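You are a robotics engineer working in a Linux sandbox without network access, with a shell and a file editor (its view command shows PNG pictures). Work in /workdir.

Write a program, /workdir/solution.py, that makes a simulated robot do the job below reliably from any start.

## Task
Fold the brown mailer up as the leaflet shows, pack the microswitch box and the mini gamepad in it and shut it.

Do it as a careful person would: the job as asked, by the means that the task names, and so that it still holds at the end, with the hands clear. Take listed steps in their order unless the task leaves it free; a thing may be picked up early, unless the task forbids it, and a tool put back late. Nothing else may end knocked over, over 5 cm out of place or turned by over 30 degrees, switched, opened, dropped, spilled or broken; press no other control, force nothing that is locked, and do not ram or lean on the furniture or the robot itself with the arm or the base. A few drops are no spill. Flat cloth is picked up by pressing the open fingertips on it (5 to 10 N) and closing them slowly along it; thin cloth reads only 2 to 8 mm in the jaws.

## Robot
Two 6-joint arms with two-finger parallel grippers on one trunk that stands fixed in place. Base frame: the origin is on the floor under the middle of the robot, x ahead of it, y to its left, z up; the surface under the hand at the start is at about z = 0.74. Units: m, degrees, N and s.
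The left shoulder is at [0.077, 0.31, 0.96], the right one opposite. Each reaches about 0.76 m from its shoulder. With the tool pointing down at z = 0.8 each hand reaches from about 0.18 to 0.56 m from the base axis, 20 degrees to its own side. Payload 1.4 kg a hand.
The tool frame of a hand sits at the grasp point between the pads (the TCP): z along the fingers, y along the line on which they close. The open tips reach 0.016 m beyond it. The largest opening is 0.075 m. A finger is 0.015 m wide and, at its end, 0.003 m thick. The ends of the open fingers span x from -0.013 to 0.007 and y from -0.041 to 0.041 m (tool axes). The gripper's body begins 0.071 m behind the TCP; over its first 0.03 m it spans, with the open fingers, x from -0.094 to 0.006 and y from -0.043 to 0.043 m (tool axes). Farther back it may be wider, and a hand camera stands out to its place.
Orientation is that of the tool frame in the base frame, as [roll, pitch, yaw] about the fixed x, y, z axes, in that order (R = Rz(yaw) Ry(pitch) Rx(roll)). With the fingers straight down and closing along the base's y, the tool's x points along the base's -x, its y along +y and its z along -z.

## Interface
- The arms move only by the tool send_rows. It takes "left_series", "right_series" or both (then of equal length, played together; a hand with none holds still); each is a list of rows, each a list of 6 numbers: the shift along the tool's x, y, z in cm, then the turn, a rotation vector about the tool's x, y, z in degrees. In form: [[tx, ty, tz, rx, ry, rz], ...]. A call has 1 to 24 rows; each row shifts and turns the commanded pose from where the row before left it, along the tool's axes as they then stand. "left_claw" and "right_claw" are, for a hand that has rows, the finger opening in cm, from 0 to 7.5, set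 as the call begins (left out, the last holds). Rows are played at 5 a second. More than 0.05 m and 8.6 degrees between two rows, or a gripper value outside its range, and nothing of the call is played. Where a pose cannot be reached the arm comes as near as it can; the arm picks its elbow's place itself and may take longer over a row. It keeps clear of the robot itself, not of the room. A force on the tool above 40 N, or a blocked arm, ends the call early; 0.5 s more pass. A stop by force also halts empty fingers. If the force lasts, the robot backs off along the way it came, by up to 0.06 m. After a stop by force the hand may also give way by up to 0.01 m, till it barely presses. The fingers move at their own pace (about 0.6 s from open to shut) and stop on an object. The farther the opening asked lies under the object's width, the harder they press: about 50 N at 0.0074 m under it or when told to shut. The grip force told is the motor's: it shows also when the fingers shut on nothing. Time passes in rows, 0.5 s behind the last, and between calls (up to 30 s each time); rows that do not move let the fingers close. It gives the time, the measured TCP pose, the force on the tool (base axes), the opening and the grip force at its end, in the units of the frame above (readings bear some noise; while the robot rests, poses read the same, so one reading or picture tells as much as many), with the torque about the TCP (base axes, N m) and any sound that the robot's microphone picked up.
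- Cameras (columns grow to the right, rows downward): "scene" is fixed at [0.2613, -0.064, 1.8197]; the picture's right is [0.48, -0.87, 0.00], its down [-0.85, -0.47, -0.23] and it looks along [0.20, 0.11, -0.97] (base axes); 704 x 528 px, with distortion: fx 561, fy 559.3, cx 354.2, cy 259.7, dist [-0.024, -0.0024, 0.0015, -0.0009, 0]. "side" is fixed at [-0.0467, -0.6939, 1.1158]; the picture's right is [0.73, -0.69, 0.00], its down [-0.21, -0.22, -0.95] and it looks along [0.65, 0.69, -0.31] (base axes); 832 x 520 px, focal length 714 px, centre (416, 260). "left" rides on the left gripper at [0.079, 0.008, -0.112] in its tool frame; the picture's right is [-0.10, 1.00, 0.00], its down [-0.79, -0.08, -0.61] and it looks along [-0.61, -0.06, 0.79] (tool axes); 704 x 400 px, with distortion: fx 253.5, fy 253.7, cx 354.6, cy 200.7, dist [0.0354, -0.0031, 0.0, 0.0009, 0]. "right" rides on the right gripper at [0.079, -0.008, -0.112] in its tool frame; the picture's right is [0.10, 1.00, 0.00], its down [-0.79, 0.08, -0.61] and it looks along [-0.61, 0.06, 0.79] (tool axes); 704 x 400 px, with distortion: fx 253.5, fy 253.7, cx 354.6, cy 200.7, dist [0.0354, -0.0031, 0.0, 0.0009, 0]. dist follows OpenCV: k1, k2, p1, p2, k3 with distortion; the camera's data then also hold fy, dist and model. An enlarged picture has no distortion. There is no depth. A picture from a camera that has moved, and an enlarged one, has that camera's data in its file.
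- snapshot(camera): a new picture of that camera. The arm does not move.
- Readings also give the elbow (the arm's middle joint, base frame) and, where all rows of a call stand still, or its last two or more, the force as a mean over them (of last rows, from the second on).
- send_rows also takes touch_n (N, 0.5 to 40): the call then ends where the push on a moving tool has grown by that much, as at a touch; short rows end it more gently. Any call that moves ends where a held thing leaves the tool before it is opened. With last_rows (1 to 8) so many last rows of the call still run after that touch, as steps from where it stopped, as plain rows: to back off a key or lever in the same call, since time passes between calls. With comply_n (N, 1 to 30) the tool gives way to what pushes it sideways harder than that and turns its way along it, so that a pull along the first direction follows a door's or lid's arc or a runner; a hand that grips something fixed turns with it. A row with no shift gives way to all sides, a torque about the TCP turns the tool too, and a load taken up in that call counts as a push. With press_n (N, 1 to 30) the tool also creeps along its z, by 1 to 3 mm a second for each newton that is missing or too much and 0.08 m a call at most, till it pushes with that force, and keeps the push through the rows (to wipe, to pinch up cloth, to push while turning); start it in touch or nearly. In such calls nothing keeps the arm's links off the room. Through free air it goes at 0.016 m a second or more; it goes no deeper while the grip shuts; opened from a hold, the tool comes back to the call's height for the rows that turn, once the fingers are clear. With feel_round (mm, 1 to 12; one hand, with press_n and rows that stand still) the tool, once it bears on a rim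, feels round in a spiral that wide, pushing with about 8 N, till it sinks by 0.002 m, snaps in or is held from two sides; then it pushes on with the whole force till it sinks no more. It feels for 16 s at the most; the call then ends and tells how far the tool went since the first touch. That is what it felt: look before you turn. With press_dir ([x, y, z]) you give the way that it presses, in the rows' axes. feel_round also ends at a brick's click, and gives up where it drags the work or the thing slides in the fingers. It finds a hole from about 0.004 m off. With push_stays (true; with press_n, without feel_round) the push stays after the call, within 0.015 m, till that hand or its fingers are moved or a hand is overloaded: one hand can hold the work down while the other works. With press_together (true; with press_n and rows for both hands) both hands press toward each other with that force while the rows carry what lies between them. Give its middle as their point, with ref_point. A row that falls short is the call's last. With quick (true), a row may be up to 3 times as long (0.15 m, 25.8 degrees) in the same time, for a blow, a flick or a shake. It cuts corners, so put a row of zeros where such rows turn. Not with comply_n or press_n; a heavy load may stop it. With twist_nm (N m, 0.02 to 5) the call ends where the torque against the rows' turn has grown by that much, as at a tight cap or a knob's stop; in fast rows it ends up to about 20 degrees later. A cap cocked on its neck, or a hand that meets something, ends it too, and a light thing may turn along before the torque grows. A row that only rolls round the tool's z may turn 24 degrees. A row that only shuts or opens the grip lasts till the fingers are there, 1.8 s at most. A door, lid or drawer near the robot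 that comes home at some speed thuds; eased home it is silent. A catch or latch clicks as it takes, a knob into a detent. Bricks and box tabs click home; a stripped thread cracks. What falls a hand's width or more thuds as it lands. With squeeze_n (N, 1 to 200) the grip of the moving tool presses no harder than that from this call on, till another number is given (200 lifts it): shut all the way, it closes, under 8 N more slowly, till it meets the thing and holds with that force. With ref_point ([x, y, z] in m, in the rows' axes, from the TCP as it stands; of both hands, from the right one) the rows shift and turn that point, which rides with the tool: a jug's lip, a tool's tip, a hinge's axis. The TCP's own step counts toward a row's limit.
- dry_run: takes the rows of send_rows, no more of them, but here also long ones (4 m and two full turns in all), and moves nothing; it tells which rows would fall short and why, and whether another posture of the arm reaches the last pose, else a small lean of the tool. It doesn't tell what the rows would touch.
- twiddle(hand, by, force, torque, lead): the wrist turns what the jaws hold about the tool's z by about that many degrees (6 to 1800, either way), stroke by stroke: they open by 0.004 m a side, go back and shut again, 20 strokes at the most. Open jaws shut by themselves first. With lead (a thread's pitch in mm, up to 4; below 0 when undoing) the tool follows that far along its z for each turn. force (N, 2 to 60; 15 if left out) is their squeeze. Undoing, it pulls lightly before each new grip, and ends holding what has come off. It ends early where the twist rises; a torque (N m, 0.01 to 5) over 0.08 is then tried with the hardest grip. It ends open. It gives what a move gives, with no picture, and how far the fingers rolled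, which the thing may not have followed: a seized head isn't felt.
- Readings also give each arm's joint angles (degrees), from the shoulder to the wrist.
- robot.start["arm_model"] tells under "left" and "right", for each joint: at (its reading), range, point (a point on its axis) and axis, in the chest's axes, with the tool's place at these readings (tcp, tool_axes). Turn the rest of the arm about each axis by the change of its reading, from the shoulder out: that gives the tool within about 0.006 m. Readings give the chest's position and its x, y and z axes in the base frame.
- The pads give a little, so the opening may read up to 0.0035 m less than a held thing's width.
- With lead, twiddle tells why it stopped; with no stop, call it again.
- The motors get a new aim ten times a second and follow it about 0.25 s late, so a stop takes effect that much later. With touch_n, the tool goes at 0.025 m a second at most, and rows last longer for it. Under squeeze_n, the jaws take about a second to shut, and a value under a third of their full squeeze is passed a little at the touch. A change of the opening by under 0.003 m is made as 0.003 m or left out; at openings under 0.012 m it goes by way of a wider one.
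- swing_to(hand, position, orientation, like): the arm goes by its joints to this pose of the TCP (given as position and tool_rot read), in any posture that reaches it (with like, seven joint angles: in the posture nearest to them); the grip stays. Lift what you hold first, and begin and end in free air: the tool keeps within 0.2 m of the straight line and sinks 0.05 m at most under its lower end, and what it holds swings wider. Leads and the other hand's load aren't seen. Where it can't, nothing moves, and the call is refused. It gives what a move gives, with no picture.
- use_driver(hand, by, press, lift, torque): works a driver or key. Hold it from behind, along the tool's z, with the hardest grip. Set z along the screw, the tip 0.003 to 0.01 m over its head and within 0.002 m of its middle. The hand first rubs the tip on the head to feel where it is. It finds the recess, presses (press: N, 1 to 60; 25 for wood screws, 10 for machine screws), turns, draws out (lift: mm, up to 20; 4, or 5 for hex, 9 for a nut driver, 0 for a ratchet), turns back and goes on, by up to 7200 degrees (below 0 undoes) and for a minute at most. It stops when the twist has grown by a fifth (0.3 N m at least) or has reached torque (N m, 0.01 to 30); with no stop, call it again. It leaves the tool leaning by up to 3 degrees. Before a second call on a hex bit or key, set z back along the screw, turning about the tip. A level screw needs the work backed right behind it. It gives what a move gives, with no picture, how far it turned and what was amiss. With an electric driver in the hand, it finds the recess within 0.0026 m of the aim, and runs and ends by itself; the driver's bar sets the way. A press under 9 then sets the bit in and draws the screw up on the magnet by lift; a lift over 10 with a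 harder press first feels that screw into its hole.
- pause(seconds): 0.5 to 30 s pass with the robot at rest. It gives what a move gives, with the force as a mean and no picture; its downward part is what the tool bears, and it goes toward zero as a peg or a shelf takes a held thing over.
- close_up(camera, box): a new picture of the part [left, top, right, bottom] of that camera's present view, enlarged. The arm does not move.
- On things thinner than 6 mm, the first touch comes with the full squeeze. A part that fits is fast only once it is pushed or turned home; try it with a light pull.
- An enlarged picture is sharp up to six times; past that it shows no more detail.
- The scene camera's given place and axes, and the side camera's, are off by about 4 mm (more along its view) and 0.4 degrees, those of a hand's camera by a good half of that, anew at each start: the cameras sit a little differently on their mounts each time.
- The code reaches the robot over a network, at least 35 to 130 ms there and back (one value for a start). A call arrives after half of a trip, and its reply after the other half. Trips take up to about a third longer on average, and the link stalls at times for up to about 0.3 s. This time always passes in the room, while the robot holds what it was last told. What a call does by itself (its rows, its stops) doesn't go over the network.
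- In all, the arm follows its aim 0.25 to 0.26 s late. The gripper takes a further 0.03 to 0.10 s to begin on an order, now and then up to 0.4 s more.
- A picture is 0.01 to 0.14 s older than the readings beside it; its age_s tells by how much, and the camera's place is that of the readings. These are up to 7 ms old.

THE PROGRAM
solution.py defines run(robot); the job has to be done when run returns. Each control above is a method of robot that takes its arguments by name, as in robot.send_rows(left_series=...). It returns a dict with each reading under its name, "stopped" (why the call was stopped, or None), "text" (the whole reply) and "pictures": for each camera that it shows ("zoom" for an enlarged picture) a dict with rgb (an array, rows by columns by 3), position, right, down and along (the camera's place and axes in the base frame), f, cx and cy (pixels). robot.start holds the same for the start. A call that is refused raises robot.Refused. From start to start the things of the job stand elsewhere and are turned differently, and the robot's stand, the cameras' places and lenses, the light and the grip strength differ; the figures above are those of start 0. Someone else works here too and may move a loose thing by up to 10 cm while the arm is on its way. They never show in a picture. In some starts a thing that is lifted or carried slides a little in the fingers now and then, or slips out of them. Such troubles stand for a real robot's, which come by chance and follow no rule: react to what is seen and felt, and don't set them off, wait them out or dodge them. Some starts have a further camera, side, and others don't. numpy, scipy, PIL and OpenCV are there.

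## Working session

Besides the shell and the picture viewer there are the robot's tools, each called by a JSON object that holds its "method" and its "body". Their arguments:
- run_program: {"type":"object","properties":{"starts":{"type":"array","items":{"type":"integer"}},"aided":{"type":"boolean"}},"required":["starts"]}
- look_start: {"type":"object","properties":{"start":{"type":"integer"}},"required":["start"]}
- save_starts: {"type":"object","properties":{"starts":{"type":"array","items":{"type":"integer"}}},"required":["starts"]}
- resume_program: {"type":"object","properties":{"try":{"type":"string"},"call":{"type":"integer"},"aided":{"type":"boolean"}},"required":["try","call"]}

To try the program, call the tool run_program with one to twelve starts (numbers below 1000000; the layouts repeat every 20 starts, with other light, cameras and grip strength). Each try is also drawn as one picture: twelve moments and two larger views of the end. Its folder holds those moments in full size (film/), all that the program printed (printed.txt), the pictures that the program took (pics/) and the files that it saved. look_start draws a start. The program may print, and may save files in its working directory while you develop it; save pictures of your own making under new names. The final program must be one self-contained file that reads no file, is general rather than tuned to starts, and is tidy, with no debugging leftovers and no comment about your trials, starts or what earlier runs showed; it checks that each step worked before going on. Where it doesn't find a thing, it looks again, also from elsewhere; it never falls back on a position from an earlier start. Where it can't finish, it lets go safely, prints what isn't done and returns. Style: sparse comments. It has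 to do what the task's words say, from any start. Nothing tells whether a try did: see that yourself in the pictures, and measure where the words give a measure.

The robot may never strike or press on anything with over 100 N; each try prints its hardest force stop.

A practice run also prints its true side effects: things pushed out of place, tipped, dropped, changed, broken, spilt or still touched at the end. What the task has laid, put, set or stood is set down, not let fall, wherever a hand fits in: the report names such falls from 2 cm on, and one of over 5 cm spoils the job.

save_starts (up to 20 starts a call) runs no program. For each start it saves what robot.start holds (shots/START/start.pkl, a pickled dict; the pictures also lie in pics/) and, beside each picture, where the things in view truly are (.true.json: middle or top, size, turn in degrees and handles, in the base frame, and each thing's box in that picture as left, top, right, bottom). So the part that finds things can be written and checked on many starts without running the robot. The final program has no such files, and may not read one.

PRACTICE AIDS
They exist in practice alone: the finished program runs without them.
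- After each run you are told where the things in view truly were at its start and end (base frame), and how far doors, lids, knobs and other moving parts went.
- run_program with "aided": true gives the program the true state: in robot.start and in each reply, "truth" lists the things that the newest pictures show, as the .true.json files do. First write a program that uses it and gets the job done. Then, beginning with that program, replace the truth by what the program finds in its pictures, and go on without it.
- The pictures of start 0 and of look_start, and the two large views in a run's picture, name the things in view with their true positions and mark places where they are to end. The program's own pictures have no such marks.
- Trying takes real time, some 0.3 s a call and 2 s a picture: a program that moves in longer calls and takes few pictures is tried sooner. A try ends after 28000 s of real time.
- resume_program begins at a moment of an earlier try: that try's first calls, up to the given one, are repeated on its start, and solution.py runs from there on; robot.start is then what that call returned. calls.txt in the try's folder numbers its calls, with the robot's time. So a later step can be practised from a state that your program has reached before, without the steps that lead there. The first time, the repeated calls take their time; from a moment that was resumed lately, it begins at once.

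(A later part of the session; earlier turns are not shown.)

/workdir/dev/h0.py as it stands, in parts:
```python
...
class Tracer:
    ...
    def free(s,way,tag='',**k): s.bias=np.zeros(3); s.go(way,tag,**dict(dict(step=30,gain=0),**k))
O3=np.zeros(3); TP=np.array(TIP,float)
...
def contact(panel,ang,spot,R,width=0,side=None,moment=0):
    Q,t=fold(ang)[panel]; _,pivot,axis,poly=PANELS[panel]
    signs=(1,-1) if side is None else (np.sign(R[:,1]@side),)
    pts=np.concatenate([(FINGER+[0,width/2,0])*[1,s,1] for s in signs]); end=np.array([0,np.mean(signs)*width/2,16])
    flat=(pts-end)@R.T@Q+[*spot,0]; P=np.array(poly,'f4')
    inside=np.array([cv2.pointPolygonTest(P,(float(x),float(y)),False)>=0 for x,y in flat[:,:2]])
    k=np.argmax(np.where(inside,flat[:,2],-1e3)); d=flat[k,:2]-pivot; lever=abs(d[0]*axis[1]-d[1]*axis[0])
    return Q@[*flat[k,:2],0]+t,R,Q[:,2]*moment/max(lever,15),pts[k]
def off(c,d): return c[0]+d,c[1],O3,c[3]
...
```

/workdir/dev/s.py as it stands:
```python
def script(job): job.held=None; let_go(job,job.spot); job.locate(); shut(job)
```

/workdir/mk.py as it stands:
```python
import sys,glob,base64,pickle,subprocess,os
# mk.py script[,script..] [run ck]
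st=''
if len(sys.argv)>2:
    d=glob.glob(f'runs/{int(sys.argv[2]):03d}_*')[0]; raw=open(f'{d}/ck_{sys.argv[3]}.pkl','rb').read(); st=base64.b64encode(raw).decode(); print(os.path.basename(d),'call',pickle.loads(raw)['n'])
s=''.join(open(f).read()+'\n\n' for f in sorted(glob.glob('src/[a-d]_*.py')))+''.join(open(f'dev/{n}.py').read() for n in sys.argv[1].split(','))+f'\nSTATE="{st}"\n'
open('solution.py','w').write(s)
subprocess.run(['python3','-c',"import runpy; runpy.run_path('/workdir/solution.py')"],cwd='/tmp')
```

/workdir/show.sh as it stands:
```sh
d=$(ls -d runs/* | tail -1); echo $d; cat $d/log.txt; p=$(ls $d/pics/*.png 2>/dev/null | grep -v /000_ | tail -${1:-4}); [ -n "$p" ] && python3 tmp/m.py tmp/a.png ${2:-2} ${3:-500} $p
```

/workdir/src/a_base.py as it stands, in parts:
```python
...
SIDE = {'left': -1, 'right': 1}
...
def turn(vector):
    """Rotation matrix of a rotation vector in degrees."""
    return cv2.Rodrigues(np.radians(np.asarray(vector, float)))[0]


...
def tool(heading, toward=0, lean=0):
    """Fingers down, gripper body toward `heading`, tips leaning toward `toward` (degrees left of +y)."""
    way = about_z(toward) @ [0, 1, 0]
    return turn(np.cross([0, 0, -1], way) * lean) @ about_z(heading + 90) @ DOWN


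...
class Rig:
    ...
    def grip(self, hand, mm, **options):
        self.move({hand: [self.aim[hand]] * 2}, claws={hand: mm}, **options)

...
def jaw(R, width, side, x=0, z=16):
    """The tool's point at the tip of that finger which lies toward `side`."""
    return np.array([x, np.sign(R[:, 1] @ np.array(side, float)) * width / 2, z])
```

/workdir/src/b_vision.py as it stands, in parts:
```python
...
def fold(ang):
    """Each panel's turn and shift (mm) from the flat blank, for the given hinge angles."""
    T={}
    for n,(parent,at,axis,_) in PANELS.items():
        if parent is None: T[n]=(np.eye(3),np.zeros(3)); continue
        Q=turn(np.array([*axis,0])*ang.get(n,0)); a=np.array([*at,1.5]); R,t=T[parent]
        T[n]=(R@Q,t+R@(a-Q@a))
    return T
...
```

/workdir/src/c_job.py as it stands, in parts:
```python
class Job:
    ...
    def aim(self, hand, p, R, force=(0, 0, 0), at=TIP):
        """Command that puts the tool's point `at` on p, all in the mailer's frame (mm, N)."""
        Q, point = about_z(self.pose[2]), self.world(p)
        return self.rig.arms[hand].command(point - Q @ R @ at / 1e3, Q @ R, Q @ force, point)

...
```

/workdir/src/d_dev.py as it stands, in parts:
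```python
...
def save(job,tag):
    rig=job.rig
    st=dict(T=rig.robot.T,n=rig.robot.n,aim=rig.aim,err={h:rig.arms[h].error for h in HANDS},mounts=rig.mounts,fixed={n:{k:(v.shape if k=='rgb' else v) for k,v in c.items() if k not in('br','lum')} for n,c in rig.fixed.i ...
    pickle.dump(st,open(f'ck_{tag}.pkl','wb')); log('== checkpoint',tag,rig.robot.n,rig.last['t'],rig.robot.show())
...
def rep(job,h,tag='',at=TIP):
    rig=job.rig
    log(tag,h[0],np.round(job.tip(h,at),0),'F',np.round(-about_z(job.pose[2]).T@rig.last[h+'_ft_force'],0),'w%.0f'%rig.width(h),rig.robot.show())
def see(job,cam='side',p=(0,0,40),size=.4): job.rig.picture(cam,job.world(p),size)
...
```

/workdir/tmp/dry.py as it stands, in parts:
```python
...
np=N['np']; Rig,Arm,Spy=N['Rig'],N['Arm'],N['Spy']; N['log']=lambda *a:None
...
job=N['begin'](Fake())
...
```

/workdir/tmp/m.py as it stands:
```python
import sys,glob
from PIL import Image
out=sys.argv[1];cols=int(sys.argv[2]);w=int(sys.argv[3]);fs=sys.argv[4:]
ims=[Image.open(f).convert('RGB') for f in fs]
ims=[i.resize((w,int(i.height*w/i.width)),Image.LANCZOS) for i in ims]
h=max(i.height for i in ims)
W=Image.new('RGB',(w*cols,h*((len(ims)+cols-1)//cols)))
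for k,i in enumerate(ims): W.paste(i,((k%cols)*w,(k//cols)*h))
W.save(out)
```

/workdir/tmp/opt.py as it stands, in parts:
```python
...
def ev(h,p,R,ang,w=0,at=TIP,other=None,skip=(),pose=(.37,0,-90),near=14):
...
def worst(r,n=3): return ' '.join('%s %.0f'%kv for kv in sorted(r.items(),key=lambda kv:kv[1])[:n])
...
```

{"method": "resume_program", "body": {"try": "052_start7", "call": 238, "aided": true}}

```text
start 7: the program ran to its end; ended at 594 s after 34 calls; force stops 0; side effects: none; picture: runs/053_start7/film.png
truly, at the start (base frame, m): brown mailer middle [0.412, -0.028, 0.741], turned -83.0 degrees; microswitch box middle [0.514, -0.332, 0.748], turned -22.0 degrees; brown mailer inside top [0.416, -0.027, 0.743], turned -83.0 degrees; mini gamepad middle [0.439, 0.347, 0.748], turned -146.0 degrees; brown mailer right front ear middle [0.347, -0.145, 0.741], turned to -0.0 degrees (shut 90.0, open 0.0); brown mailer front wall middle [0.332, -0.038, 0.741], turned to 0.0 degrees (shut 90.0, open 0.0); brown mailer right outer wall middle [0.428, -0.145, 0.741], turned to -0.0 degrees (shut 90.0, open 0.0); brown mailer right wall top middle [0.432, -0.177, 0.741], turned to -0.0 degrees (shut 90.0, open 0.0); brown mailer right inner wall middle [0.436, -0.209, 0.741], turned to -0.0 degrees (shut 90.0, open 0.0); brown mailer left front ear middle [0.32, 0.069, 0.741], turned to -0.0 degrees (shut 90.0, open 0.0); brown mailer right back ear middle [0.505, -0.124, 0.741], turned to 0.0 degrees (shut 90.0, open 0.0); brown mailer back wall middle [0.493, -0.017, 0.741], turned to -0.0 degrees (shut 90.0, open 0.0); brown mailer left outer wall middle [0.397, 0.089, 0.741], turned to -0.0 degrees (shut 90.0, open 0.0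); brown mailer left wall top middle [0.393, 0.122, 0.741], turned to -0.0 degrees (shut 90.0, open 0.0); brown mailer left back ear middle [0.477, 0.089, 0.741], turned to 0.0 degrees (shut 90.0, open 0.0); brown mailer right lid wing middle [0.584, -0.105, 0.741], turned to 0.0 degrees (shut 90.0, open 0.0)
truly, at the end (base frame, m): brown mailer middle [0.409, -0.012, 0.741], turned -71.0 degrees; microswitch box middle [0.422, -0.012, 0.751], turned 111.0 degrees; brown mailer inside top [0.413, -0.01, 0.743], turned -71.0 degrees; mini gamepad middle [0.432, 0.003, 0.768], turned 109.0 degrees; brown mailer left lid wing middle [0.393, 0.062, 0.833], turned to 96.7 degrees (shut 90.0, open 0.0); brown mailer right lid wing middle [0.442, -0.078, 0.833], turned to 98.5 degrees (shut 90.0, open 0.0); brown mailer left wall top middle [0.381, 0.069, 0.801], turned to 80.5 degrees (shut 90.0, open 0.0); brown mailer right wall top middle [0.437, -0.092, 0.801], turned to 84.7 degrees (shut 90.0, open 0.0); brown mailer right front ear middle [0.41, -0.101, 0.769], turned to 89.4 degrees (shut 90.0, open 0.0); brown mailer tuck flap middle [0.399, -0.015, 0.909], turned to 1.1 degrees (shut 90.0, open 0.0); brown mailer left outer wall middle [0.38, 0.072, 0.771], turned to 89.6 degrees (shut 90.0, open 0.0); brown mailer left inner wall middle [0.382, 0.065, 0.773], turned to 98.7 degrees (shut 90.0, open 0.0); brown mailer right outer wall middle [0.438, -0.095, 0.771], turned to 89.5 degrees (shut 90.0, open 0.0); brown mailer right inner wall middle [0.436, -0.089, 0.772], turned to 94.6 degrees (shut 90.0, open 0.0); brown mailer lid middle [0.435, -0.003, 0.844], turned to 30.7 degrees (shut 90.0, open 0.0); brown mailer right back ear middle [0.465, -0.082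, 0.77], turned to 89.4 degrees (shut 90.0, open 0.0)
truly, parts that move: brown mailer right front ear turns from 90 (shut) to 0 (open) degrees: -0 at the start, -0 to 89.5 on the way, 89.4 at the end; brown mailer front wall turns from 90 (shut) to 0 (open) degrees: 0 at the start, 0 to 91.3 on the way, 90.7 at the end; brown mailer right outer wall turns from 90 (shut) to 0 (open) degrees: -0 at the start, -0 to 89.6 on the way, 89.5 at the end; brown mailer right wall top turns from 90 (shut) to 0 (open) degrees: -0 at the start, -0 to 84.8 on the way, 84.7 at the end; brown mailer right inner wall turns from 90 (shut) to 0 (open) degrees: -0 at the start, -0 to 94.6 on the way, 94.6 at the end; brown mailer left front ear turns from 90 (shut) to 0 (open) degrees: -0 at the start, -0 to 89.5 on the way, 89.5 at the end; brown mailer right back ear turns from 90 (shut) to 0 (open) degrees: 0 at the start, 0 to 89.5 on the way, 89.4 at the end; brown mailer back wall turns from 90 (shut) to 0 (open) degrees: -0 at the start, -0 to 91.3 on the way, 83.5 at the end
```

```bash
cd /workdir && sh show.sh 9 3 450 | sed -E 's/(bear|fear|inner|outer|top)[LR]=[0-9]+ //g' | cut -c1-200
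```

```text
runs/053_start7
over r [ 45  52 230] e [ 0  1 -1] F [-5 10  4] w36 back=89 front=90 lid=-1 wingL=97 wingR=99 | 0.401 -0.003 -89
down r [ 25  52 186] e [-1  1 -5] F [ 4 -7 -3] w36 back=89 lid=-1 wingL=97 wingR=99 | 0.401 -0.003 -89
24 r [ 25   0 175] e [ 1 -4 -4] F [-2  0 -4] w2 back=91 lid=18 tuck=6 wingL=97 wingR=99 | 0.401 -0.003 -89
48 r [ 25 -42 145] e [ 1  2 -2] F [ 2 -1 -4] w2 front=90 lid=46 tuck=1 wingL=97 wingR=99 | 0.402 -0.003 -89
A l [-14  43  80] e [-1  1 -2] F [ 5 10  1] w0 back=91 front=90 lid=46 wingL=97 wingR=99 | 0.402 -0.003 -89
touch l [-14  39  74] e [ 0 -5  3] F [-2 -9 -2] w0 back=91 front=90 lid=46 wingL=97 wingR=99 | 0.402 -0.003 -89
press l [-14  39  74] e [  4 -12  10] F [-4 -7 -5] w0 back=91 front=90 lid=46 wingL=97 wingR=99 | 0.402 -0.003 -89
off r [ 45 -78 177] e [ 2  0 -1] F [ 0 -1  1] w30 back=91 front=90 lid=25 tuck=1 wingL=97 wingR=98 | 0.382 -0.003 -86
== checkpoint lid48 252 547.7 back=91 front=90 lid=25 tuck=1 wingL=97 wingR=98 | 0.382 -0.003 -86
above r [ 15 -33 189] e [-2  2 -1] F [-3  5  4] w0 back=91 front=90 lid=22 wingL=97 wingR=98 | 0.382 -0.003 -86
shut r [ 15 -85  70] e [-4  5  3] F [ 0  0 -1] w0 back=91 front=90 lid=21 wingL=97 wingR=98 | 0.382 -0.003 -86
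   A l [-20.  30.  63.] F [  1.  -7. -12.] w0 back=91 front=90 lid=21 wingL=97 wingR=98 | 0.382 -0.003 -86
fold r [ 15 -63  49] e [-14   8  12] F [-2  4  2] w0 back=91 front=91 lid=21 wingL=97 wingR=98 | 0.382 -0.003 -86
   A l [-20.  30.  63.] F [  1.  -3. -11.] w0 back=91 front=91 lid=21 wingL=97 wingR=98 | 0.382 -0.003 -86
lift r [ 15 -48  92] e [-19  10  22] F [0 3 4] w0 back=91 front=91 lid=28 wingL=97 wingR=98 | 0.381 -0.006 -83 tilt 14
   A l [-22.  41.  61.] F [ 3.  4. -7.] w0 back=91 front=91 lid=28 wingL=97 wingR=98 | 0.381 -0.006 -83 tilt 14
in r [ 15 -33  85] e [-27  14  20] F [-6 10 -4] w0 back=91 front=91 lid=26 wingL=97 wingR=98 | 0.391 -0.008 -77 tilt 13
   A l [-25.  47.  61.] F [ 3. -4. -9.] w0 back=91 front=91 lid=26 wingL=97 wingR=98 | 0.391 -0.008 -77 tilt 13
down r [ 15 -42  63] e [-29   7  20] F [-4  4 -3] w0 back=91 front=91 lid=26 wingL=97 wingR=98 | 0.398 -0.008 -73
   A l [-26.  41.  63.] F [  1.  -5. -10.] w0 back=91 front=91 lid=26 wingL=97 wingR=98 | 0.398 -0.008 -73
== checkpoint tucked 262 563.1 back=91 front=91 lid=26 wingL=97 wingR=98 | 0.398 -0.008 -73
away r [ 25 -57 113] e [-2  2  2] F [ 2 -1  2] w0 back=91 front=91 lid=25 wingL=97 wingR=98 | 0.398 -0.008 -73
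over r [ 20 -21 112] e [ 0  3 -3] F [-3  8  1] w0 back=91 front=91 lid=16 wingL=97 wingR=98 | 0.398 -0.008 -73
close r [ 20 -33  74] e [ 10 -21 -29] F [ -3   3 -10] w0 back=90 front=91 lid=43 tuck=3 wingL=97 wingR=98 | 0.401 -0.007 -73 tilt 20
close r [ 20 -35  62] e [ 12 -25 -33] F [ -4   3 -15] w0 back=87 front=91 lid=54 tuck=6 wingL=97 wingR=98 | 0.403 -0.006 -73 tilt 26
close r [ 20 -35  62] e [ 12 -24 -30] F [ -5   5 -22] w0 back=84 front=91 lid=55 tuck=13 wingL=97 wingR=98 | 0.402 -0.006 -73 tilt 25
clear r [160 -35 152] e [0 2 3] F [1 0 2] w0 lid=31 tuck=1 wingL=97 wingR=98 | 0.409 -0.012 -71
end r [160. -37. 149.] F [ 1. -0.  2.] w0 lid=31 tuck=1 wingL=97 wingR=98 | 0.409 -0.012 -71
== checkpoint end 272 583.3 lid=31 tuck=1 wingL=97 wingR=98 | 0.409 -0.012 -71
```

View /workdir/tmp/a.png

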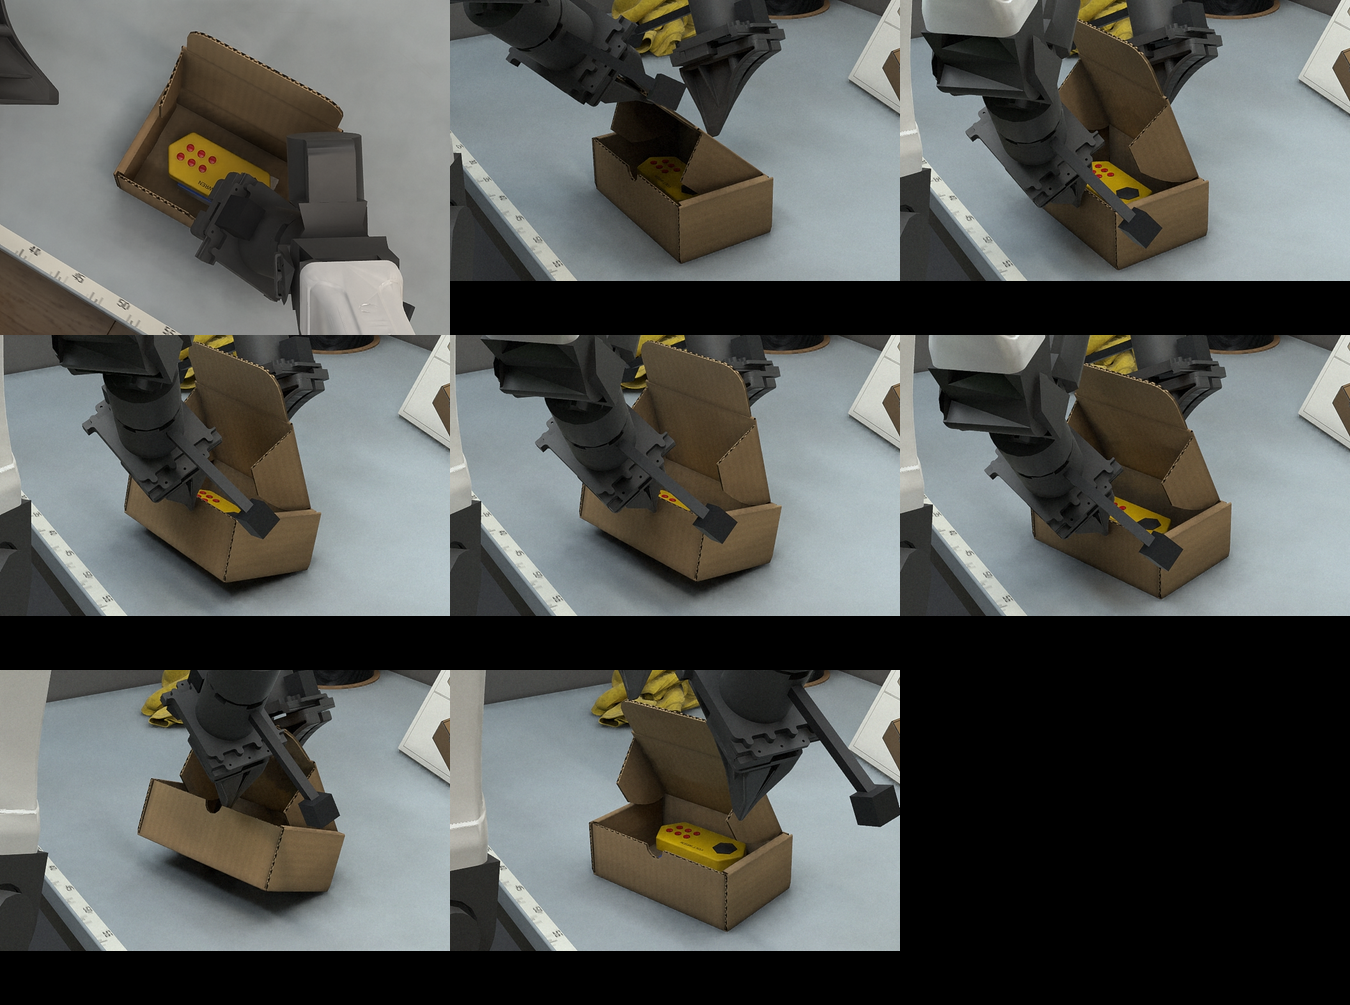

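```bash
cd /workdir && cat > tmp/t.py <<'E'
exec(open('/workdir/tmp/opt.py').read())
exec(open('/workdir/dev/h0.py').read())
base={'front':90,'back':90,'wingL':92,'wingR':92}
for n in 'LR': base.update({'fear'+n:90,'bear'+n:90,'outer'+n:90,'top'+n:85,'inner'+n:95})
pose=(.41,0,-90)
for ga in ((-65,-100,33),(-65,-110,33)):
 for lb,w,bk in ((25,60,35),(35,60,35),(35,70,35),(35,60,25)):
  res=[]
  for L,t in ((86,3),(83,60),(71,92),(54,100),(52,120),(66,112)):
    ang=dict(base,lid=L,tuck=t); pa,Ra,_,aa=contact('lid',ang,(-12,136),tool(*ga))
    back=np.interp(L+t,(90,170),(20,bk))
    p,R,f,at=contact('tuck',ang,(12,209.8+43),turn([back,0,0])@tool(90,90,lb),w,np.array([0,-1,0]))
    r=ev('right',p,R,ang,w,at,('left',pa,Ra,0,aa),pose=pose,skip=('tuck',)); res.append('%d/%d %s'%(L,t,worst(r,2)))
  print(ga,lb,w,bk,' | '.join(res))
E
python3 tmp/t.py
```

```text
(-65, -100, 33) 25 60 35 86/3 lid:finger 23 front:finger 35 | 83/60 lid:finger 0 front:finger 26 | 71/92 lid:finger 2 front:finger 9 | 54/100 lid:finger 10 arm 25 | 52/120 lid:finger 16 arm 16 | 66/112 front:finger 2 lid:finger 8
(-65, -100, 33) 35 60 35 86/3 lid:finger 23 front:finger 35 | 83/60 lid:finger 0 front:finger 27 | 71/92 lid:finger 1 front:finger 10 | 54/100 lid:finger 10 front:finger 27 | 52/120 lid:finger 16 arm 21 | 66/112 front:finger 2 lid:finger 7
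(-65, -100, 33) 35 70 35 86/3 lid:finger 27 arm 36 | 83/60 lid:finger 3 front:finger 27 | 71/92 lid:finger 9 front:finger 10 | 54/100 lid:finger 19 arm 24 | 52/120 arm 14 front:finger 24 | 66/112 front:finger 2 arm 15
(-65, -100, 33) 35 60 25 86/3 lid:finger 23 front:finger 35 | 83/60 lid:finger 0 front:finger 26 | 71/92 lid:finger 0 front:finger 9 | 54/100 lid:finger 6 arm 23 | 52/120 lid:finger 11 arm 13 | 66/112 lid:finger 1 front:finger 4
(-65, -110, 33) 25 60 35 86/3 lid:finger 23 front:finger 35 | 83/60 lid:finger 0 front:finger 26 | 71/92 lid:finger 2 front:finger 9 | 54/100 lid:finger 10 front:finger 26 | 52/120 lid:finger 16 arm 21 | 66/112 front:finger 2 lid:finger 8
(-65, -110, 33) 35 60 35 86/3 lid:finger 23 front:finger 35 | 83/60 lid:finger 0 front:finger 27 | 71/92 lid:finger 1 front:finger 10 | 54/100 lid:finger 10 front:finger 27 | 52/120 lid:finger 16 arm 23 | 66/112 front:finger 2 lid:finger 7
(-65, -110, 33) 35 70 35 86/3 lid:finger 27 arm 42 | 83/60 lid:finger 3 front:finger 27 | 71/92 lid:finger 9 front:finger 10 | 54/100 lid:finger 19 arm 26 | 52/120 arm 16 front:finger 24 | 66/112 front:finger 2 lid:finger 16
(-65, -110, 33) 35 60 25 86/3 lid:finger 23 front:finger 35 | 83/60 lid:finger 0 front:finger 26 | 71/92 lid:finger 0 front:finger 9 | 54/100 lid:finger 6 front:finger 28 | 52/120 lid:finger 11 arm 15 | 66/112 lid:finger 1 front:finger 4
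```

```bash
cd /workdir && cat > dev/h8.py <<'E'
def on(panel,ang,spot,z=1.5):
    Q,t=fold(ang)[panel]; return Q@[*spot,z]+t
RA=lambda s:tool(-s*65,-s*105,33)
def pin(s,L,N): p,R,f,at=contact('lid',{'back':90,'lid':L},(-s*10,110.6+26),RA(s),moment=1e3); return p,R,N*f/np.linalg.norm(f),at
def tilt_lid(job,A,B,top=48):
    rig=job.rig; s=SIDE[B]; T=Tracer(job,B); TA=Tracer(job,A); R0=tool(s*90,s*90,25)
    P=lambda L,y=236,f=0,x=25:(on('tuck',{'back':90,'lid':L},(s*x,y)),turn([L,0,0])@R0,np.array([0,0,-f]),TP)
    T.free([off(P(0),[s*120,-30,10]),off(P(0),[s*70,-5,45]),P(0,280,0,45)],'over',claw=36); T.free(P(0),'down',step=15); rig.grip(B,0)
    T.go([P(L,f=3) for L in (0,8,16,24,32,40,top)],top,8,gain=0)
    R=P(top)[1]; Q=lambda L,w:(on('tuck',{'back':90,'lid':L},(s*25,236),0),R,np.array([0,0,-2.]),jaw(R,w,(0,1,0),0))
    T.go([Q(top+2,12)]*2,'open',claw=12,gain=0); T.go([Q(top+6,22)]*2,'open',claw=22,gain=0);  T.go([Q(top+12,32)]*2,'open',claw=32,gain=0)
    T.go([Q(L,32) for L in (70,82)],'flat',8,gain=0); see(job,'side',(0,0,80),.45)
    TA.free([off(pin(s,85,0),d) for d in ([-s*120,20,70],[0,5,25],[0,0,8])],'A',claw=0); TA.go(pin(s,88,3),'touch',4,gain=0); TA.go(pin(s,88,10),'press',5,gain=0)
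    c=Q(82,32); T.free([off(c,-R[:,2]*45),off(c,-R[:,2]*45+[0,0,50])],'off',step=15); see(job,'side',(0,0,80),.45); save(job,'pinned')
def finish(job,A='left',B='right'):
    rig=job.rig; s=SIDE[B]; TA=Tracer(job,A); TB=Tracer(job,B)
    def b(L,t,M=0,d=42):
        back=np.interp(L+t,(90,170),(10,35))
        return contact('tuck',{'back':90,'lid':L,'tuck':t},(s*10,209.8+d),turn([back,0,0])@tool(s*90,s*90,35),moment=M)
    def go(states,tag,N,step=8): TB.go([b(*x) for x in states],tag,step,gain=0,other={A:[job.aim(A,*pin(s,x[0],N)) for x in states]}); rep(job,A,'   A',pin(s,50,0)[3])
    TB.free(off(b(80,0),[0,0,25]),'above',claw=0)
    go([(87,3,60),(86,20,170),(85,40,180),(83,60,190),(78,78,200)],'fold',6); see(job,'side',(0,0,80),.45)
    go([(71,90,200),(62,95,200),(53,100,200)],'lift',3); see(job,'side',(0,0,80),.45)
    go([(51,110,200),(52,120,200)],'in',3); see(job,'side',(0,0,80),.45)
    go([(58,118,180),(64,114,150)],'down',4); see(job,'side',(0,0,80),.45); save(job,'tucked')
    TB.free([off(b(64,114),[0,-15,8]),off(b(64,114),[s*10,-15,60])],'away',step=15)
    c=lambda L,f:(*contact('lid',{'back':90,'lid':L},(s*15,195),tool(s*90,s*90,35))[:2],np.array([0,0,-f]),TP)
    TB.free(off(c(58,0),[0,0,8]),'over')
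    for Ls,f in (((66,74,82),3),((90,),6),((90,),14)): TB.go([c(L,f) for L in Ls],'close',6,gain=0,other={A:[job.aim(A,*pin(s,L,4)) for L in Ls]})
    rig.robot.pause(seconds=5); see(job,'side',(0,0,80),.45)
    TB.free([c(90,0),off(c(90,0),[s*20,0,50]),off(c(90,0),[s*140,0,90])],'clear',step=15,other={A:[job.aim(A,*off(pin(s,90,0),d)) for d in (O3,[-s*20,0,50],[-s*140,0,90])]})
    rig.robot.pause(seconds=10); see(job,'side',(0,0,80),.45); rep(job,B,'end')
E
echo "def script(job): job.held=None; let_go(job,job.spot); job.locate(); tilt_lid(job,'left','right'); job.locate(); finish(job)" > dev/s.py; python3 mk.py h0,h2,h3,h4,h5,h6,h7,h8,s 52 wingL; python3 tmp/dry.py back=88 x=.40
```

```text
052_start7 call 238
681/661/514/510 right motor chest 2
681/661/510 right motor chest 2
681/662/514/510 right motor chest 2
681/677/510 point 2 arms 21 body-body
681/679/514/510 point 0 arms 19 body-body
dry ok
```

{"method": "resume_program", "body": {"try": "052_start7", "call": 238, "aided": true}}

```text
start 7: the program ran to its end; ended at 595 s after 36 calls; force stops 0; side effects: none; picture: runs/054_start7/film.png
truly, at the start (base frame, m): brown mailer middle [0.412, -0.028, 0.741], turned -83.0 degrees; microswitch box middle [0.514, -0.332, 0.748], turned -22.0 degrees; brown mailer inside top [0.416, -0.027, 0.743], turned -83.0 degrees; mini gamepad middle [0.439, 0.347, 0.748], turned -146.0 degrees; brown mailer right front ear middle [0.347, -0.145, 0.741], turned to -0.0 degrees (shut 90.0, open 0.0); brown mailer front wall middle [0.332, -0.038, 0.741], turned to 0.0 degrees (shut 90.0, open 0.0); brown mailer right outer wall middle [0.428, -0.145, 0.741], turned to -0.0 degrees (shut 90.0, open 0.0); brown mailer right wall top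 middle [0.432, -0.177, 0.741], turned to -0.0 degrees (shut 90.0, open 0.0); brown mailer right inner wall middle [0.436, -0.209, 0.741], turned to -0.0 degrees (shut 90.0, open 0.0); brown mailer left front ear middle [0.32, 0.069, 0.741], turned to -0.0 degrees (shut 90.0, open 0.0); brown mailer right back ear middle [0.505, -0.124, 0.741], turned to 0.0 degrees (shut 90.0, open 0.0); brown mailer back wall middle [0.493, -0.017, 0.741], turned to -0.0 degrees (shut 90.0, open 0.0); brown mailer left outer wall middle [0.397, 0.089, 0.741], turned to -0.0 degrees (shut 90.0, open 0.0); brown mailer left wall top middle [0.393, 0.122, 0.741], turned to -0.0 degrees (shut 90.0, open 0.0); brown mailer left back ear middle [0.477, 0.089, 0.741], turned to 0.0 degrees (shut 90.0, open 0.0); brown mailer right lid wing middle [0.584, -0.105, 0.741], turned to 0.0 degrees (shut 90.0, open 0.0)
truly, at the end (base frame, m): brown mailer middle [0.429, 0.006, 0.741], turned -82.0 degrees; microswitch box middle [0.425, 0.002, 0.751], turned 98.0 degrees; mini gamepad middle [0.425, 0.012, 0.768], turned 97.0 degrees; brown mailer left lid wing middle [0.415, 0.079, 0.812], turned to 96.6 degrees (shut 90.0, open 0.0); brown mailer left wall top middle [0.417, 0.09, 0.801], turned to 80.4 degrees (shut 90.0, open 0.0); brown mailer left outer wall middle [0.416, 0.094, 0.771], turned to 89.6 degrees (shut 90.0, open 0.0); brown mailer left inner wall middle [0.417, 0.086, 0.773], turned to 98.8 degrees (shut 90.0, open 0.0); brown mailer right lid wing middle [0.436, -0.068, 0.812], turned to 98.4 degrees (shut 90.0, open 0.0); brown mailer right wall top middle [0.44, -0.079, 0.801], turned to 84.8 degrees (shut 90.0, open 0.0); brown mailer right front ear middle [0.412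, -0.082, 0.769], turned to 89.5 degrees (shut 90.0, open 0.0); brown mailer lid middle [0.438, 0.007, 0.829], turned to 54.0 degrees (shut 90.0, open 0.0); brown mailer tuck flap middle [0.372, -0.002, 0.864], turned to 20.7 degrees (shut 90.0, open 0.0); brown mailer right outer wall middle [0.441, -0.082, 0.771], turned to 89.6 degrees (shut 90.0, open 0.0); brown mailer right inner wall middle [0.44, -0.075, 0.772], turned to 94.5 degrees (shut 90.0, open 0.0); brown mailer right back ear middle [0.468, -0.075, 0.769], turned to 89.5 degrees (shut 90.0, open 0.0); brown mailer back wall middle [0.479, 0.013, 0.771], turned to 91.2 degrees (shut 90.0, open 0.0)
truly, parts that move: brown mailer right front ear turns from 90 (shut) to 0 (open) degrees: -0 at the start, -0 to 89.5 on the way, 89.5 at the end; brown mailer front wall turns from 90 (shut) to 0 (open) degrees: 0 at the start, 0 to 91.4 on the way, 91.3 at the end; brown mailer right outer wall turns from 90 (shut) to 0 (open) degrees: -0 at the start, -0 to 89.6 on the way, 89.6 at the end; brown mailer right wall top turns from 90 (shut) to 0 (open) degrees: -0 at the start, -0 to 84.8 on the way, 84.8 at the end; brown mailer right inner wall turns from 90 (shut) to 0 (open) degrees: -0 at the start, -0 to 94.5 on the way, 94.5 at the end; brown mailer left front ear turns from 90 (shut) to 0 (open) degrees: -0 at the start, -0 to 89.5 on the way, 89.5 at the end; brown mailer right back ear turns from 90 (shut) to 0 (open) degrees: 0 at the start, 0 to 89.5 on the way, 89.5 at the end; brown mailer back wall turns from 90 (shut) to 0 (open) degrees: -0 at the start, -0 to 91.4 on the way, 91.2 at the end
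```

```bash
cd /workdir && sh show.sh 8 3 450 | sed -E 's/(bear|fear|inner|outer|top)[LR]=[0-9]+ //g' | cut -c1-200
```

```text
runs/054_start7
over r [ 45  52 230] e [ 1  1 -2] F [-5  9  4] w36 back=89 front=90 lid=-1 wingL=97 wingR=99 | 0.401 -0.003 -89
down r [ 25  52 186] e [ 0  2 -3] F [-6  9  2] w36 back=89 lid=-1 wingL=97 wingR=99 | 0.401 -0.003 -89
48 r [ 25 -42 145] e [ 1  0 -4] F [ 0  1 -5] w2 front=90 lid=46 tuck=1 wingL=97 wingR=99 | 0.405 -0.001 -89
open r [ 25 -44 142] e [ 0  0 -1] F [ 0  0 -3] w12 front=90 lid=48 tuck=2 wingL=97 wingR=99 | 0.406 -0.001 -89
open r [ 25 -49 136] e [ 0  0 -2] F [ 1 -2 -3] w22 front=90 lid=52 tuck=2 wingL=97 wingR=99 | 0.406 -0.001 -89
open r [ 25 -56 125] e [0 1 0] F [ 0 -2 -2] w32 front=90 lid=59 tuck=2 wingL=97 wingR=99 | 0.406 -0.001 -89
flat r [ 25 -72  80] e [0 1 0] F [ 0  0 -3] w32 front=90 lid=81 tuck=2 wingL=97 wingR=99 | 0.406 -0.001 -89 tilt 1
A l [-15  25  72] e [-1  1 -3] F [ 0 -1 -2] w0 back=91 front=90 lid=81 tuck=2 wingL=97 wingR=99 | 0.405 -0.001 -89 tilt 1
touch l [-15  25  63] e [ 0  2 -3] F [ -3 -11  -3] w0 back=91 front=90 lid=88 tuck=2 wingL=97 wingR=99 | 0.405 -0.001 -89
press l [-15  25  63] e [ 0  3 -2] F [  0  -2 -11] w0 back=91 front=90 lid=88 tuck=1 wingL=97 wingR=99 | 0.405 -0.001 -89
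off r [  44 -103  157] e [0 2 3] F [ 4 -3  3] w32 back=91 front=90 lid=88 tuck=1 wingL=97 wingR=99 | 0.405 -0.001 -89
== checkpoint pinned 255 551.7 back=91 front=90 lid=88 tuck=1 wingL=97 wingR=99 | 0.405 -0.001 -89
above r [ 15 -88 112] e [ 0  1 -2] F [-2  4  0] w0 back=91 front=90 lid=88 tuck=1 wingL=97 wingR=99 | 0.405 -0.001 -89
fold r [ 15 -64  43] e [-7  3  4] F [ 0  4 -4] w0 back=91 front=91 lid=86 tuck=42 wingL=97 wingR=98 | 0.418 0.003 -86
   A l [-15.  25.  67.] F [ 1. -1. -4.] w0 back=91 front=91 lid=86 tuck=42 wingL=97 wingR=98 | 0.418 0.003 -86
lift r [ 15 -48  83] e [ -8 -15  -3] F [0 0 2] w0 back=91 front=91 lid=79 tuck=20 wingL=97 wingR=98 | 0.431 0.006 -83
   A l [-17.  22.  74.] F [ 1.  3. -2.] w0 back=91 front=91 lid=79 tuck=20 wingL=97 wingR=98 | 0.431 0.006 -83
in r [ 15 -34  79] e [  0 -22 -19] F [ 0  1 -1] w0 back=91 front=91 lid=78 tuck=20 wingL=97 wingR=98 | 0.431 0.006 -83
   A l [-17.  23.  75.] F [ 1.  3. -1.] w0 back=91 front=91 lid=78 tuck=20 wingL=97 wingR=98 | 0.431 0.006 -83
down r [ 15 -41  61] e [  1 -19 -17] F [-1 -1 -2] w0 back=91 front=91 lid=87 tuck=20 wingL=97 wingR=98 | 0.429 0.007 -83
   A l [-17.  19.  67.] F [ 1.  1. -2.] w0 back=91 front=91 lid=87 tuck=20 wingL=97 wingR=98 | 0.429 0.007 -83
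== checkpoint tucked 264 563.2 back=91 front=91 lid=87 tuck=20 wingL=97 wingR=98 | 0.429 0.007 -83
away r [ 25 -56 121] e [-1  2  3] F [ 1 -1  3] w0 back=91 front=91 lid=87 tuck=20 wingL=97 wingR=98 | 0.429 0.007 -83
over r [ 20 -19 115] e [ 0  2 -2] F [-5  9  1] w0 back=91 front=91 lid=87 tuck=20 wingL=97 wingR=98 | 0.429 0.007 -83
close r [ 20 -33  74] e [-7  7  7] F [ 0 -1 -1] w0 back=91 front=91 lid=87 tuck=20 wingL=97 wingR=98 | 0.429 0.007 -83
close r [ 20 -35  62] e [-9  7  3] F [-2  0 -7] w0 back=91 front=91 lid=87 tuck=30 wingL=97 wingR=98 | 0.429 0.007 -83
close r [ 20 -35  62] e [-6  5  4] F [ -4   3 -15] w0 back=91 front=91 lid=87 tuck=35 wingL=97 wingR=98 | 0.429 0.007 -83
clear r [160 -35 152] e [1 2 4] F [0 3 2] w0 lid=54 tuck=21 wingL=97 wingR=98 | 0.429 0.006 -82
end r [159. -37. 149.] F [0. 3. 2.] w0 lid=54 tuck=21 wingL=97 wingR=98 | 0.429 0.006 -82
== checkpoint end 274 583.7 lid=54 tuck=21 wingL=97 wingR=98 | 0.429 0.006 -82
```

View /workdir/tmp/a.png

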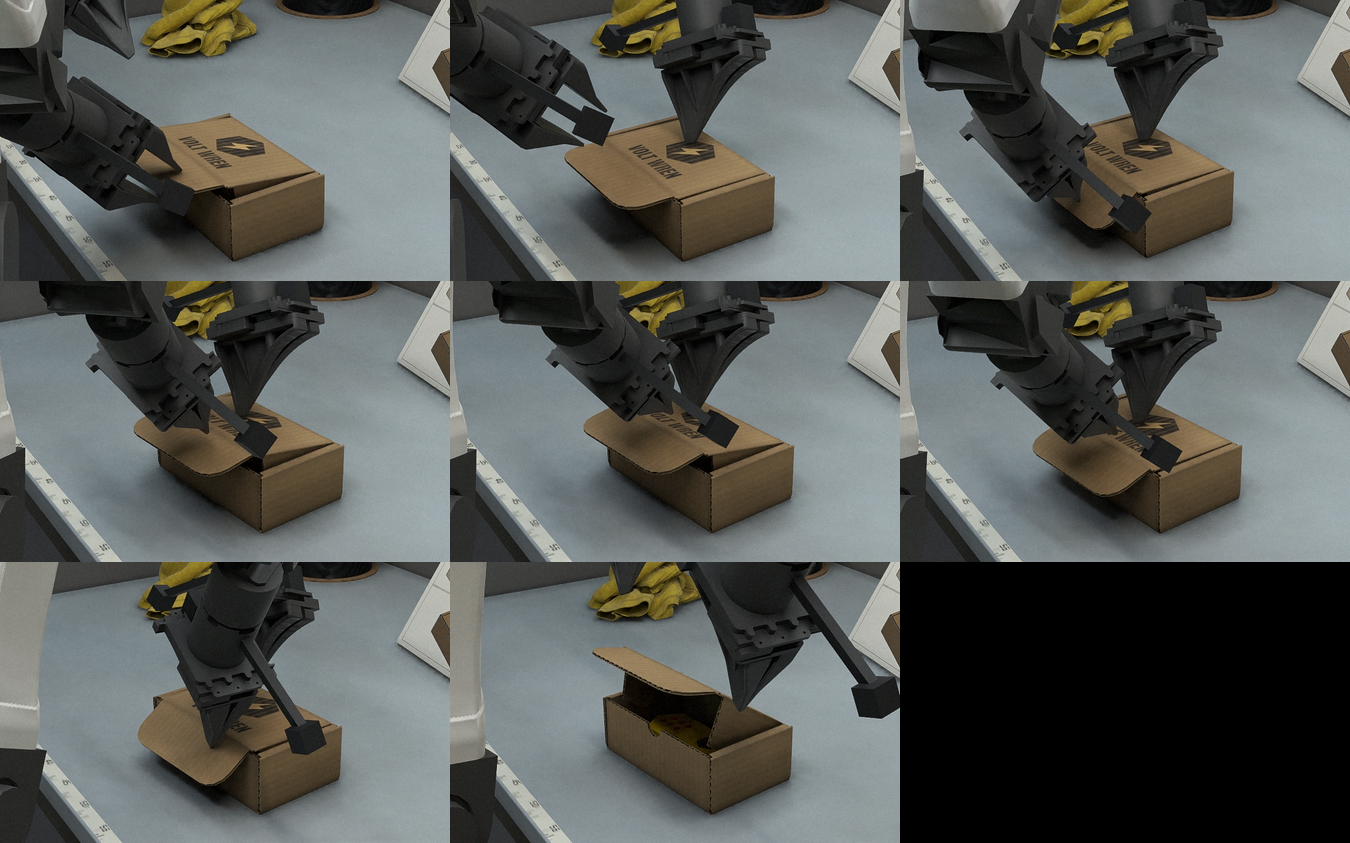

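```bash
cd /workdir
python3 - <<'E'
s=open('dev/h8.py').read()
i=s.index('def finish')
s=s[:i]+'''def stop(s,f=0,x=0):
    p,R,_,at=contact('back',{'back':90},(x+s*6,51.5+40),turn([20,0,0])@tool(-s*90,-s*90,35)); return p,R,f*np.array([0,-1,-.7]),at
def finish(job,A='left',B='right'):
    rig=job.rig; s=SIDE[B]; TA=Tracer(job,A); TB=Tracer(job,B)
    def b(L,t,M=0,d=42):
        back=np.interp(L+t,(90,170),(15,35))
        return contact('tuck',{'back':90,'lid':L,'tuck':t},(-s*3,209.8+d),turn([back,0,0])@tool(s*90,s*90,38),moment=M)
    def go(states,tag,step=8): TB.go([b(*x[:3]) for x in states],tag,step,gain=0,other={A:[job.aim(A,*stop(s,x[3])) for x in states]}); rep(job,A,'   A',stop(s)[3])
    TA.free([off(stop(s),d) for d in ([0,12,45],[0,10,0])],'behind'); TA.go(stop(s),'stop',5,gain=0)
    TB.free([off(b(50,0),[s*20,-20,30]),off(b(50,0),[0,0,8])],'above',claw=0)
    go([(60,0,30,0),(75,0,50,0),(87,3,60,0)],'shut',12)
    go([(86,20,200,1),(85,40,220,3),(83,60,240,4),(78,78,240,4)],'fold'); see(job,'side',(0,0,80),.45)
    go([(71,90,240,4),(62,95,240,4),(53,100,240,4)],'lift'); see(job,'side',(0,0,80),.45)
    go([(51,110,240,4),(52,120,240,4)],'in'); see(job,'side',(0,0,80),.45)
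    go([(58,118,200,4),(64,114,150,3)],'down'); see(job,'side',(0,0,80),.45); save(job,'tucked')
    TB.free([off(b(64,114),[0,-15,8]),off(b(64,114),[s*10,-15,60])],'away',step=15,other={A:job.aim(A,*stop(s))})
    c=lambda L,f:(*contact('lid',{'back':90,'lid':L},(s*5,195),turn([10,0,0])@tool(s*90,s*90,38))[:2],np.array([0,0,-f]),TP)
    TB.free(off(c(58,0),[0,0,8]),'over')
    for Ls,f in (((66,74,82),3),((90,),6),((90,),14)): TB.go([c(L,f) for L in Ls],'close',6,gain=0)
    rig.robot.pause(seconds=5); see(job,'side',(0,0,80),.45)
    TB.free([c(90,0),off(c(90,0),[s*20,0,50]),off(c(90,0),[s*140,0,90])],'clear',step=15,other={A:[job.aim(A,*off(stop(s),d)) for d in ([0,10,0],[-s*20,10,50],[-s*140,0,90])]})
    rig.robot.pause(seconds=10); see(job,'side',(0,0,80),.45); rep(job,B,'end')
'''
open('dev/h8.py','w').write(s)
E
echo "def script(job): job.locate(); Tracer(job,'left').free([pin(1,88,0),off(pin(1,88,0),[0,8,35])],step=10); job.locate(); finish(job)" > dev/s.py; python3 mk.py h0,h2,h3,h4,h5,h6,h7,h8,s 54 pinned; python3 tmp/dry.py back=88 x=.405
```

```text
054_start7 call 255
685/672/514/510 point 1 arms 12 j4-body
685/673/670/510 point 0 arms 9 j4-body
685/680/514/510 point 0 arms 22 j4-body
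685/681/510 point 0 arms 5 body-finger
685/683/514/510 point 0 arms 7 body-body
dry ok
```

```bash
cd /workdir && sed -i 's/turn(\[20,0,0\])@tool(-s\*90,-s\*90,35)/turn([14,0,0])@tool(-s*90,-s*90,42)/; s/(90,170),(15,35))/(90,170),(20,35))/; s/(s\*5,195),turn(\[10,0,0\])/(s*15,195),turn([20,0,0])/; s/for d in (\[0,10,0\],\[-s\*20,10,50\]/for d in ([0,10,0],[-s*40,10,40]/' dev/h8.py;  python3 mk.py h0,h2,h3,h4,h5,h6,h7,h8,s 54 pinned; python3 tmp/dry.py back=88 x=.405
```

```text
054_start7 call 255
dry ok
```

{"method": "resume_program", "body": {"try": "054_start7", "call": 255, "aided": true}}

```text
start 7: the program ran to its end; ended at 603 s after 23 calls; force stops 0; side effects: none; picture: runs/055_start7/film.png
truly, at the start (base frame, m): brown mailer middle [0.412, -0.028, 0.741], turned -83.0 degrees; microswitch box middle [0.514, -0.332, 0.748], turned -22.0 degrees; brown mailer inside top [0.416, -0.027, 0.743], turned -83.0 degrees; mini gamepad middle [0.439, 0.347, 0.748], turned -146.0 degrees; brown mailer right front ear middle [0.347, -0.145, 0.741], turned to -0.0 degrees (shut 90.0, open 0.0); brown mailer front wall middle [0.332, -0.038, 0.741], turned to 0.0 degrees (shut 90.0, open 0.0); brown mailer right outer wall middle [0.428, -0.145, 0.741], turned to -0.0 degrees (shut 90.0, open 0.0); brown mailer right wall top middle [0.432, -0.177, 0.741], turned to -0.0 degrees (shut 90.0, open 0.0); brown mailer right inner wall middle [0.436, -0.209, 0.741], turned to -0.0 degrees (shut 90.0, open 0.0); brown mailer left front ear middle [0.32, 0.069, 0.741], turned to -0.0 degrees (shut 90.0, open 0.0); brown mailer right back ear middle [0.505, -0.124, 0.741], turned to 0.0 degrees (shut 90.0, open 0.0); brown mailer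 back wall middle [0.493, -0.017, 0.741], turned to -0.0 degrees (shut 90.0, open 0.0); brown mailer left outer wall middle [0.397, 0.089, 0.741], turned to -0.0 degrees (shut 90.0, open 0.0); brown mailer left wall top middle [0.393, 0.122, 0.741], turned to -0.0 degrees (shut 90.0, open 0.0); brown mailer left back ear middle [0.477, 0.089, 0.741], turned to 0.0 degrees (shut 90.0, open 0.0); brown mailer right lid wing middle [0.584, -0.105, 0.741], turned to 0.0 degrees (shut 90.0, open 0.0)
truly, at the end (base frame, m): brown mailer middle [0.372, -0.004, 0.741], turned -83.0 degrees; mini gamepad middle [0.374, 0.003, 0.768], turned 97.0 degrees; brown mailer right lid wing middle [0.379, -0.078, 0.812], turned to 98.4 degrees (shut 90.0, open 0.0); brown mailer right wall top middle [0.383, -0.089, 0.801], turned to 84.7 degrees (shut 90.0, open 0.0); brown mailer left wall top middle [0.361, 0.08, 0.801], turned to 80.5 degrees (shut 90.0, open 0.0); brown mailer left lid wing middle [0.36, 0.07, 0.812], turned to 96.6 degrees (shut 90.0, open 0.0); brown mailer right outer wall middle [0.384, -0.092, 0.771], turned to 89.6 degrees (shut 90.0, open 0.0); brown mailer right front ear middle [0.355, -0.092, 0.769], turned to 89.5 degrees (shut 90.0, open 0.0); brown mailer right inner wall middle [0.383, -0.085, 0.772], turned to 94.6 degrees (shut 90.0, open 0.0); brown mailer right back ear middle [0.411, -0.085, 0.769], turned to 89.5 degrees (shut 90.0, open 0.0); brown mailer left outer wall middle [0.361, 0.084, 0.771], turned to 89.6 degrees (shut 90.0, open 0.0); brown mailer left inner wall middle [0.362, 0.077, 0.773], turned to 98.7 degrees (shut 90.0, open 0.0); brown mailer tuck flap middle [0.317, -0.011, 0.865], turned to 19.2 degrees (shut 90.0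, open 0.0); brown mailer lid middle [0.382, -0.003, 0.829], turned to 53.9 degrees (shut 90.0, open 0.0); brown mailer back wall middle [0.423, 0.003, 0.771], turned to 91.0 degrees (shut 90.0, open 0.0); brown mailer left front ear middle [0.333, 0.077, 0.769], turned to 89.5 degrees (shut 90.0, open 0.0)
truly, parts that move: brown mailer right front ear turns from 90 (shut) to 0 (open) degrees: -0 at the start, -0 to 89.5 on the way, 89.5 at the end; brown mailer front wall turns from 90 (shut) to 0 (open) degrees: 0 at the start, 0 to 91.4 on the way, 90.9 at the end; brown mailer right outer wall turns from 90 (shut) to 0 (open) degrees: -0 at the start, -0 to 89.6 on the way, 89.6 at the end; brown mailer right wall top turns from 90 (shut) to 0 (open) degrees: -0 at the start, -0 to 84.7 on the way, 84.7 at the end; brown mailer right inner wall turns from 90 (shut) to 0 (open) degrees: -0 at the start, -0 to 94.6 on the way, 94.6 at the end; brown mailer left front ear turns from 90 (shut) to 0 (open) degrees: -0 at the start, -0 to 89.5 on the way, 89.5 at the end; brown mailer right back ear turns from 90 (shut) to 0 (open) degrees: 0 at the start, 0 to 89.5 on the way, 89.5 at the end; brown mailer back wall turns from 90 (shut) to 0 (open) degrees: -0 at the start, -0 to 91.3 on the way, 91 at the end
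```

```bash
cd /workdir && sh show.sh 6 3 450 | sed -E 's/(bear|fear|inner|outer|top)[LR]=[0-9]+ //g' | cut -c1-200
```

```text
runs/055_start7
 l [-15  33  98] e [-2  3 -2] F [4 7 1] w0 back=91 front=90 lid=54 tuck=1 wingL=97 wingR=98 | 0.405 -0.001 -89
behind l [-21  63  60] e [ 0  0 -3] F [-1 -1 -3] w0 back=91 lid=54 tuck=1 wingL=97 wingR=98 | 0.405 -0.001 -89
stop l [-21  53  60] e [1 0 3] F [-1 -4  1] w0 back=91 lid=53 tuck=1 wingL=97 wingR=98 | 0.404 -0.001 -89
above r [  2 -54 159] e [-1  3  0] F [-3  3 -1] w0 back=91 lid=53 tuck=1 wingL=97 wingR=98 | 0.404 -0.001 -89
shut r [  2 -90  67] e [-1  2  0] F [-1  1 -5] w0 back=91 front=90 lid=86 tuck=1 wingL=97 wingR=98 | 0.404 -0.001 -89
   A l [-22.  53.  56.] F [-0. -2.  0.] w0 back=91 front=90 lid=86 tuck=1 wingL=97 wingR=98 | 0.404 -0.001 -89
fold r [  2 -64  43] e [-5 11  6] F [ 2  6 -4] w0 back=91 front=91 lid=86 tuck=53 wingL=97 wingR=98 | 0.405 0.000 -88
   A l [-21.  55.  57.] F [-0. -5. -2.] w0 back=91 front=91 lid=86 tuck=53 wingL=97 wingR=98 | 0.405 0.000 -88
lift r [  2 -48  83] e [-11   0   8] F [0 1 0] w0 back=91 front=91 lid=81 tuck=27 wingL=97 wingR=98 | 0.409 -0.002 -84
   A l [-22.  57.  59.] F [ 0. -4. -4.] w0 back=91 front=91 lid=81 tuck=27 wingL=97 wingR=98 | 0.409 -0.002 -84
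in r [  2 -34  79] e [ -3 -24 -22] F [-1  3 -2] w0 back=91 front=91 lid=59 tuck=25 wingL=97 wingR=98 | 0.408 -0.003 -84
   A l [-22.  56.  58.] F [ 0. -4. -2.] w0 back=91 front=91 lid=59 tuck=25 wingL=97 wingR=98 | 0.408 -0.003 -84
down r [  2 -41  60] e [  3 -25 -26] F [-1  0 -1] w0 back=91 front=91 lid=70 tuck=25 wingL=97 wingR=98 | 0.403 -0.003 -82
   A l [-23.  50.  57.] F [-0. -4. -3.] w0 back=91 front=91 lid=70 tuck=25 wingL=97 wingR=98 | 0.403 -0.003 -82
== checkpoint tucked 268 571.6 back=91 front=91 lid=70 tuck=25 wingL=97 wingR=98 | 0.403 -0.003 -82
away r [ 12 -56 120] e [0 1 2] F [1 0 2] w0 back=91 front=91 lid=55 tuck=25 wingL=97 wingR=98 | 0.373 -0.003 -82
over r [ 20 -18 114] e [ 0  1 -1] F [-2  4  0] w0 back=91 front=91 lid=54 tuck=25 wingL=97 wingR=98 | 0.373 -0.003 -82
close r [ 20 -32  74] e [-2  2  2] F [ 1 -5 -1] w0 back=91 front=91 lid=83 tuck=25 wingL=97 wingR=98 | 0.373 -0.003 -82
close r [ 20 -34  62] e [-2  0 -6] F [ -3   3 -13] w0 back=91 front=91 lid=88 tuck=20 wingL=97 wingR=98 | 0.373 -0.004 -82
close r [ 20 -34  62] e [ 0 -1 -7] F [ -3   2 -18] w0 back=91 front=91 lid=88 tuck=19 wingL=97 wingR=98 | 0.373 -0.004 -82
clear r [160 -34 152] e [1 3 3] F [1 1 2] w0 lid=54 tuck=19 wingL=97 wingR=98 | 0.372 -0.004 -83
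end r [159. -36. 149.] F [1. 1. 2.] w0 lid=54 tuck=19 wingL=97 wingR=98 | 0.372 -0.004 -83
== checkpoint end 278 592.1 lid=54 tuck=19 wingL=97 wingR=98 | 0.372 -0.004 -83
```

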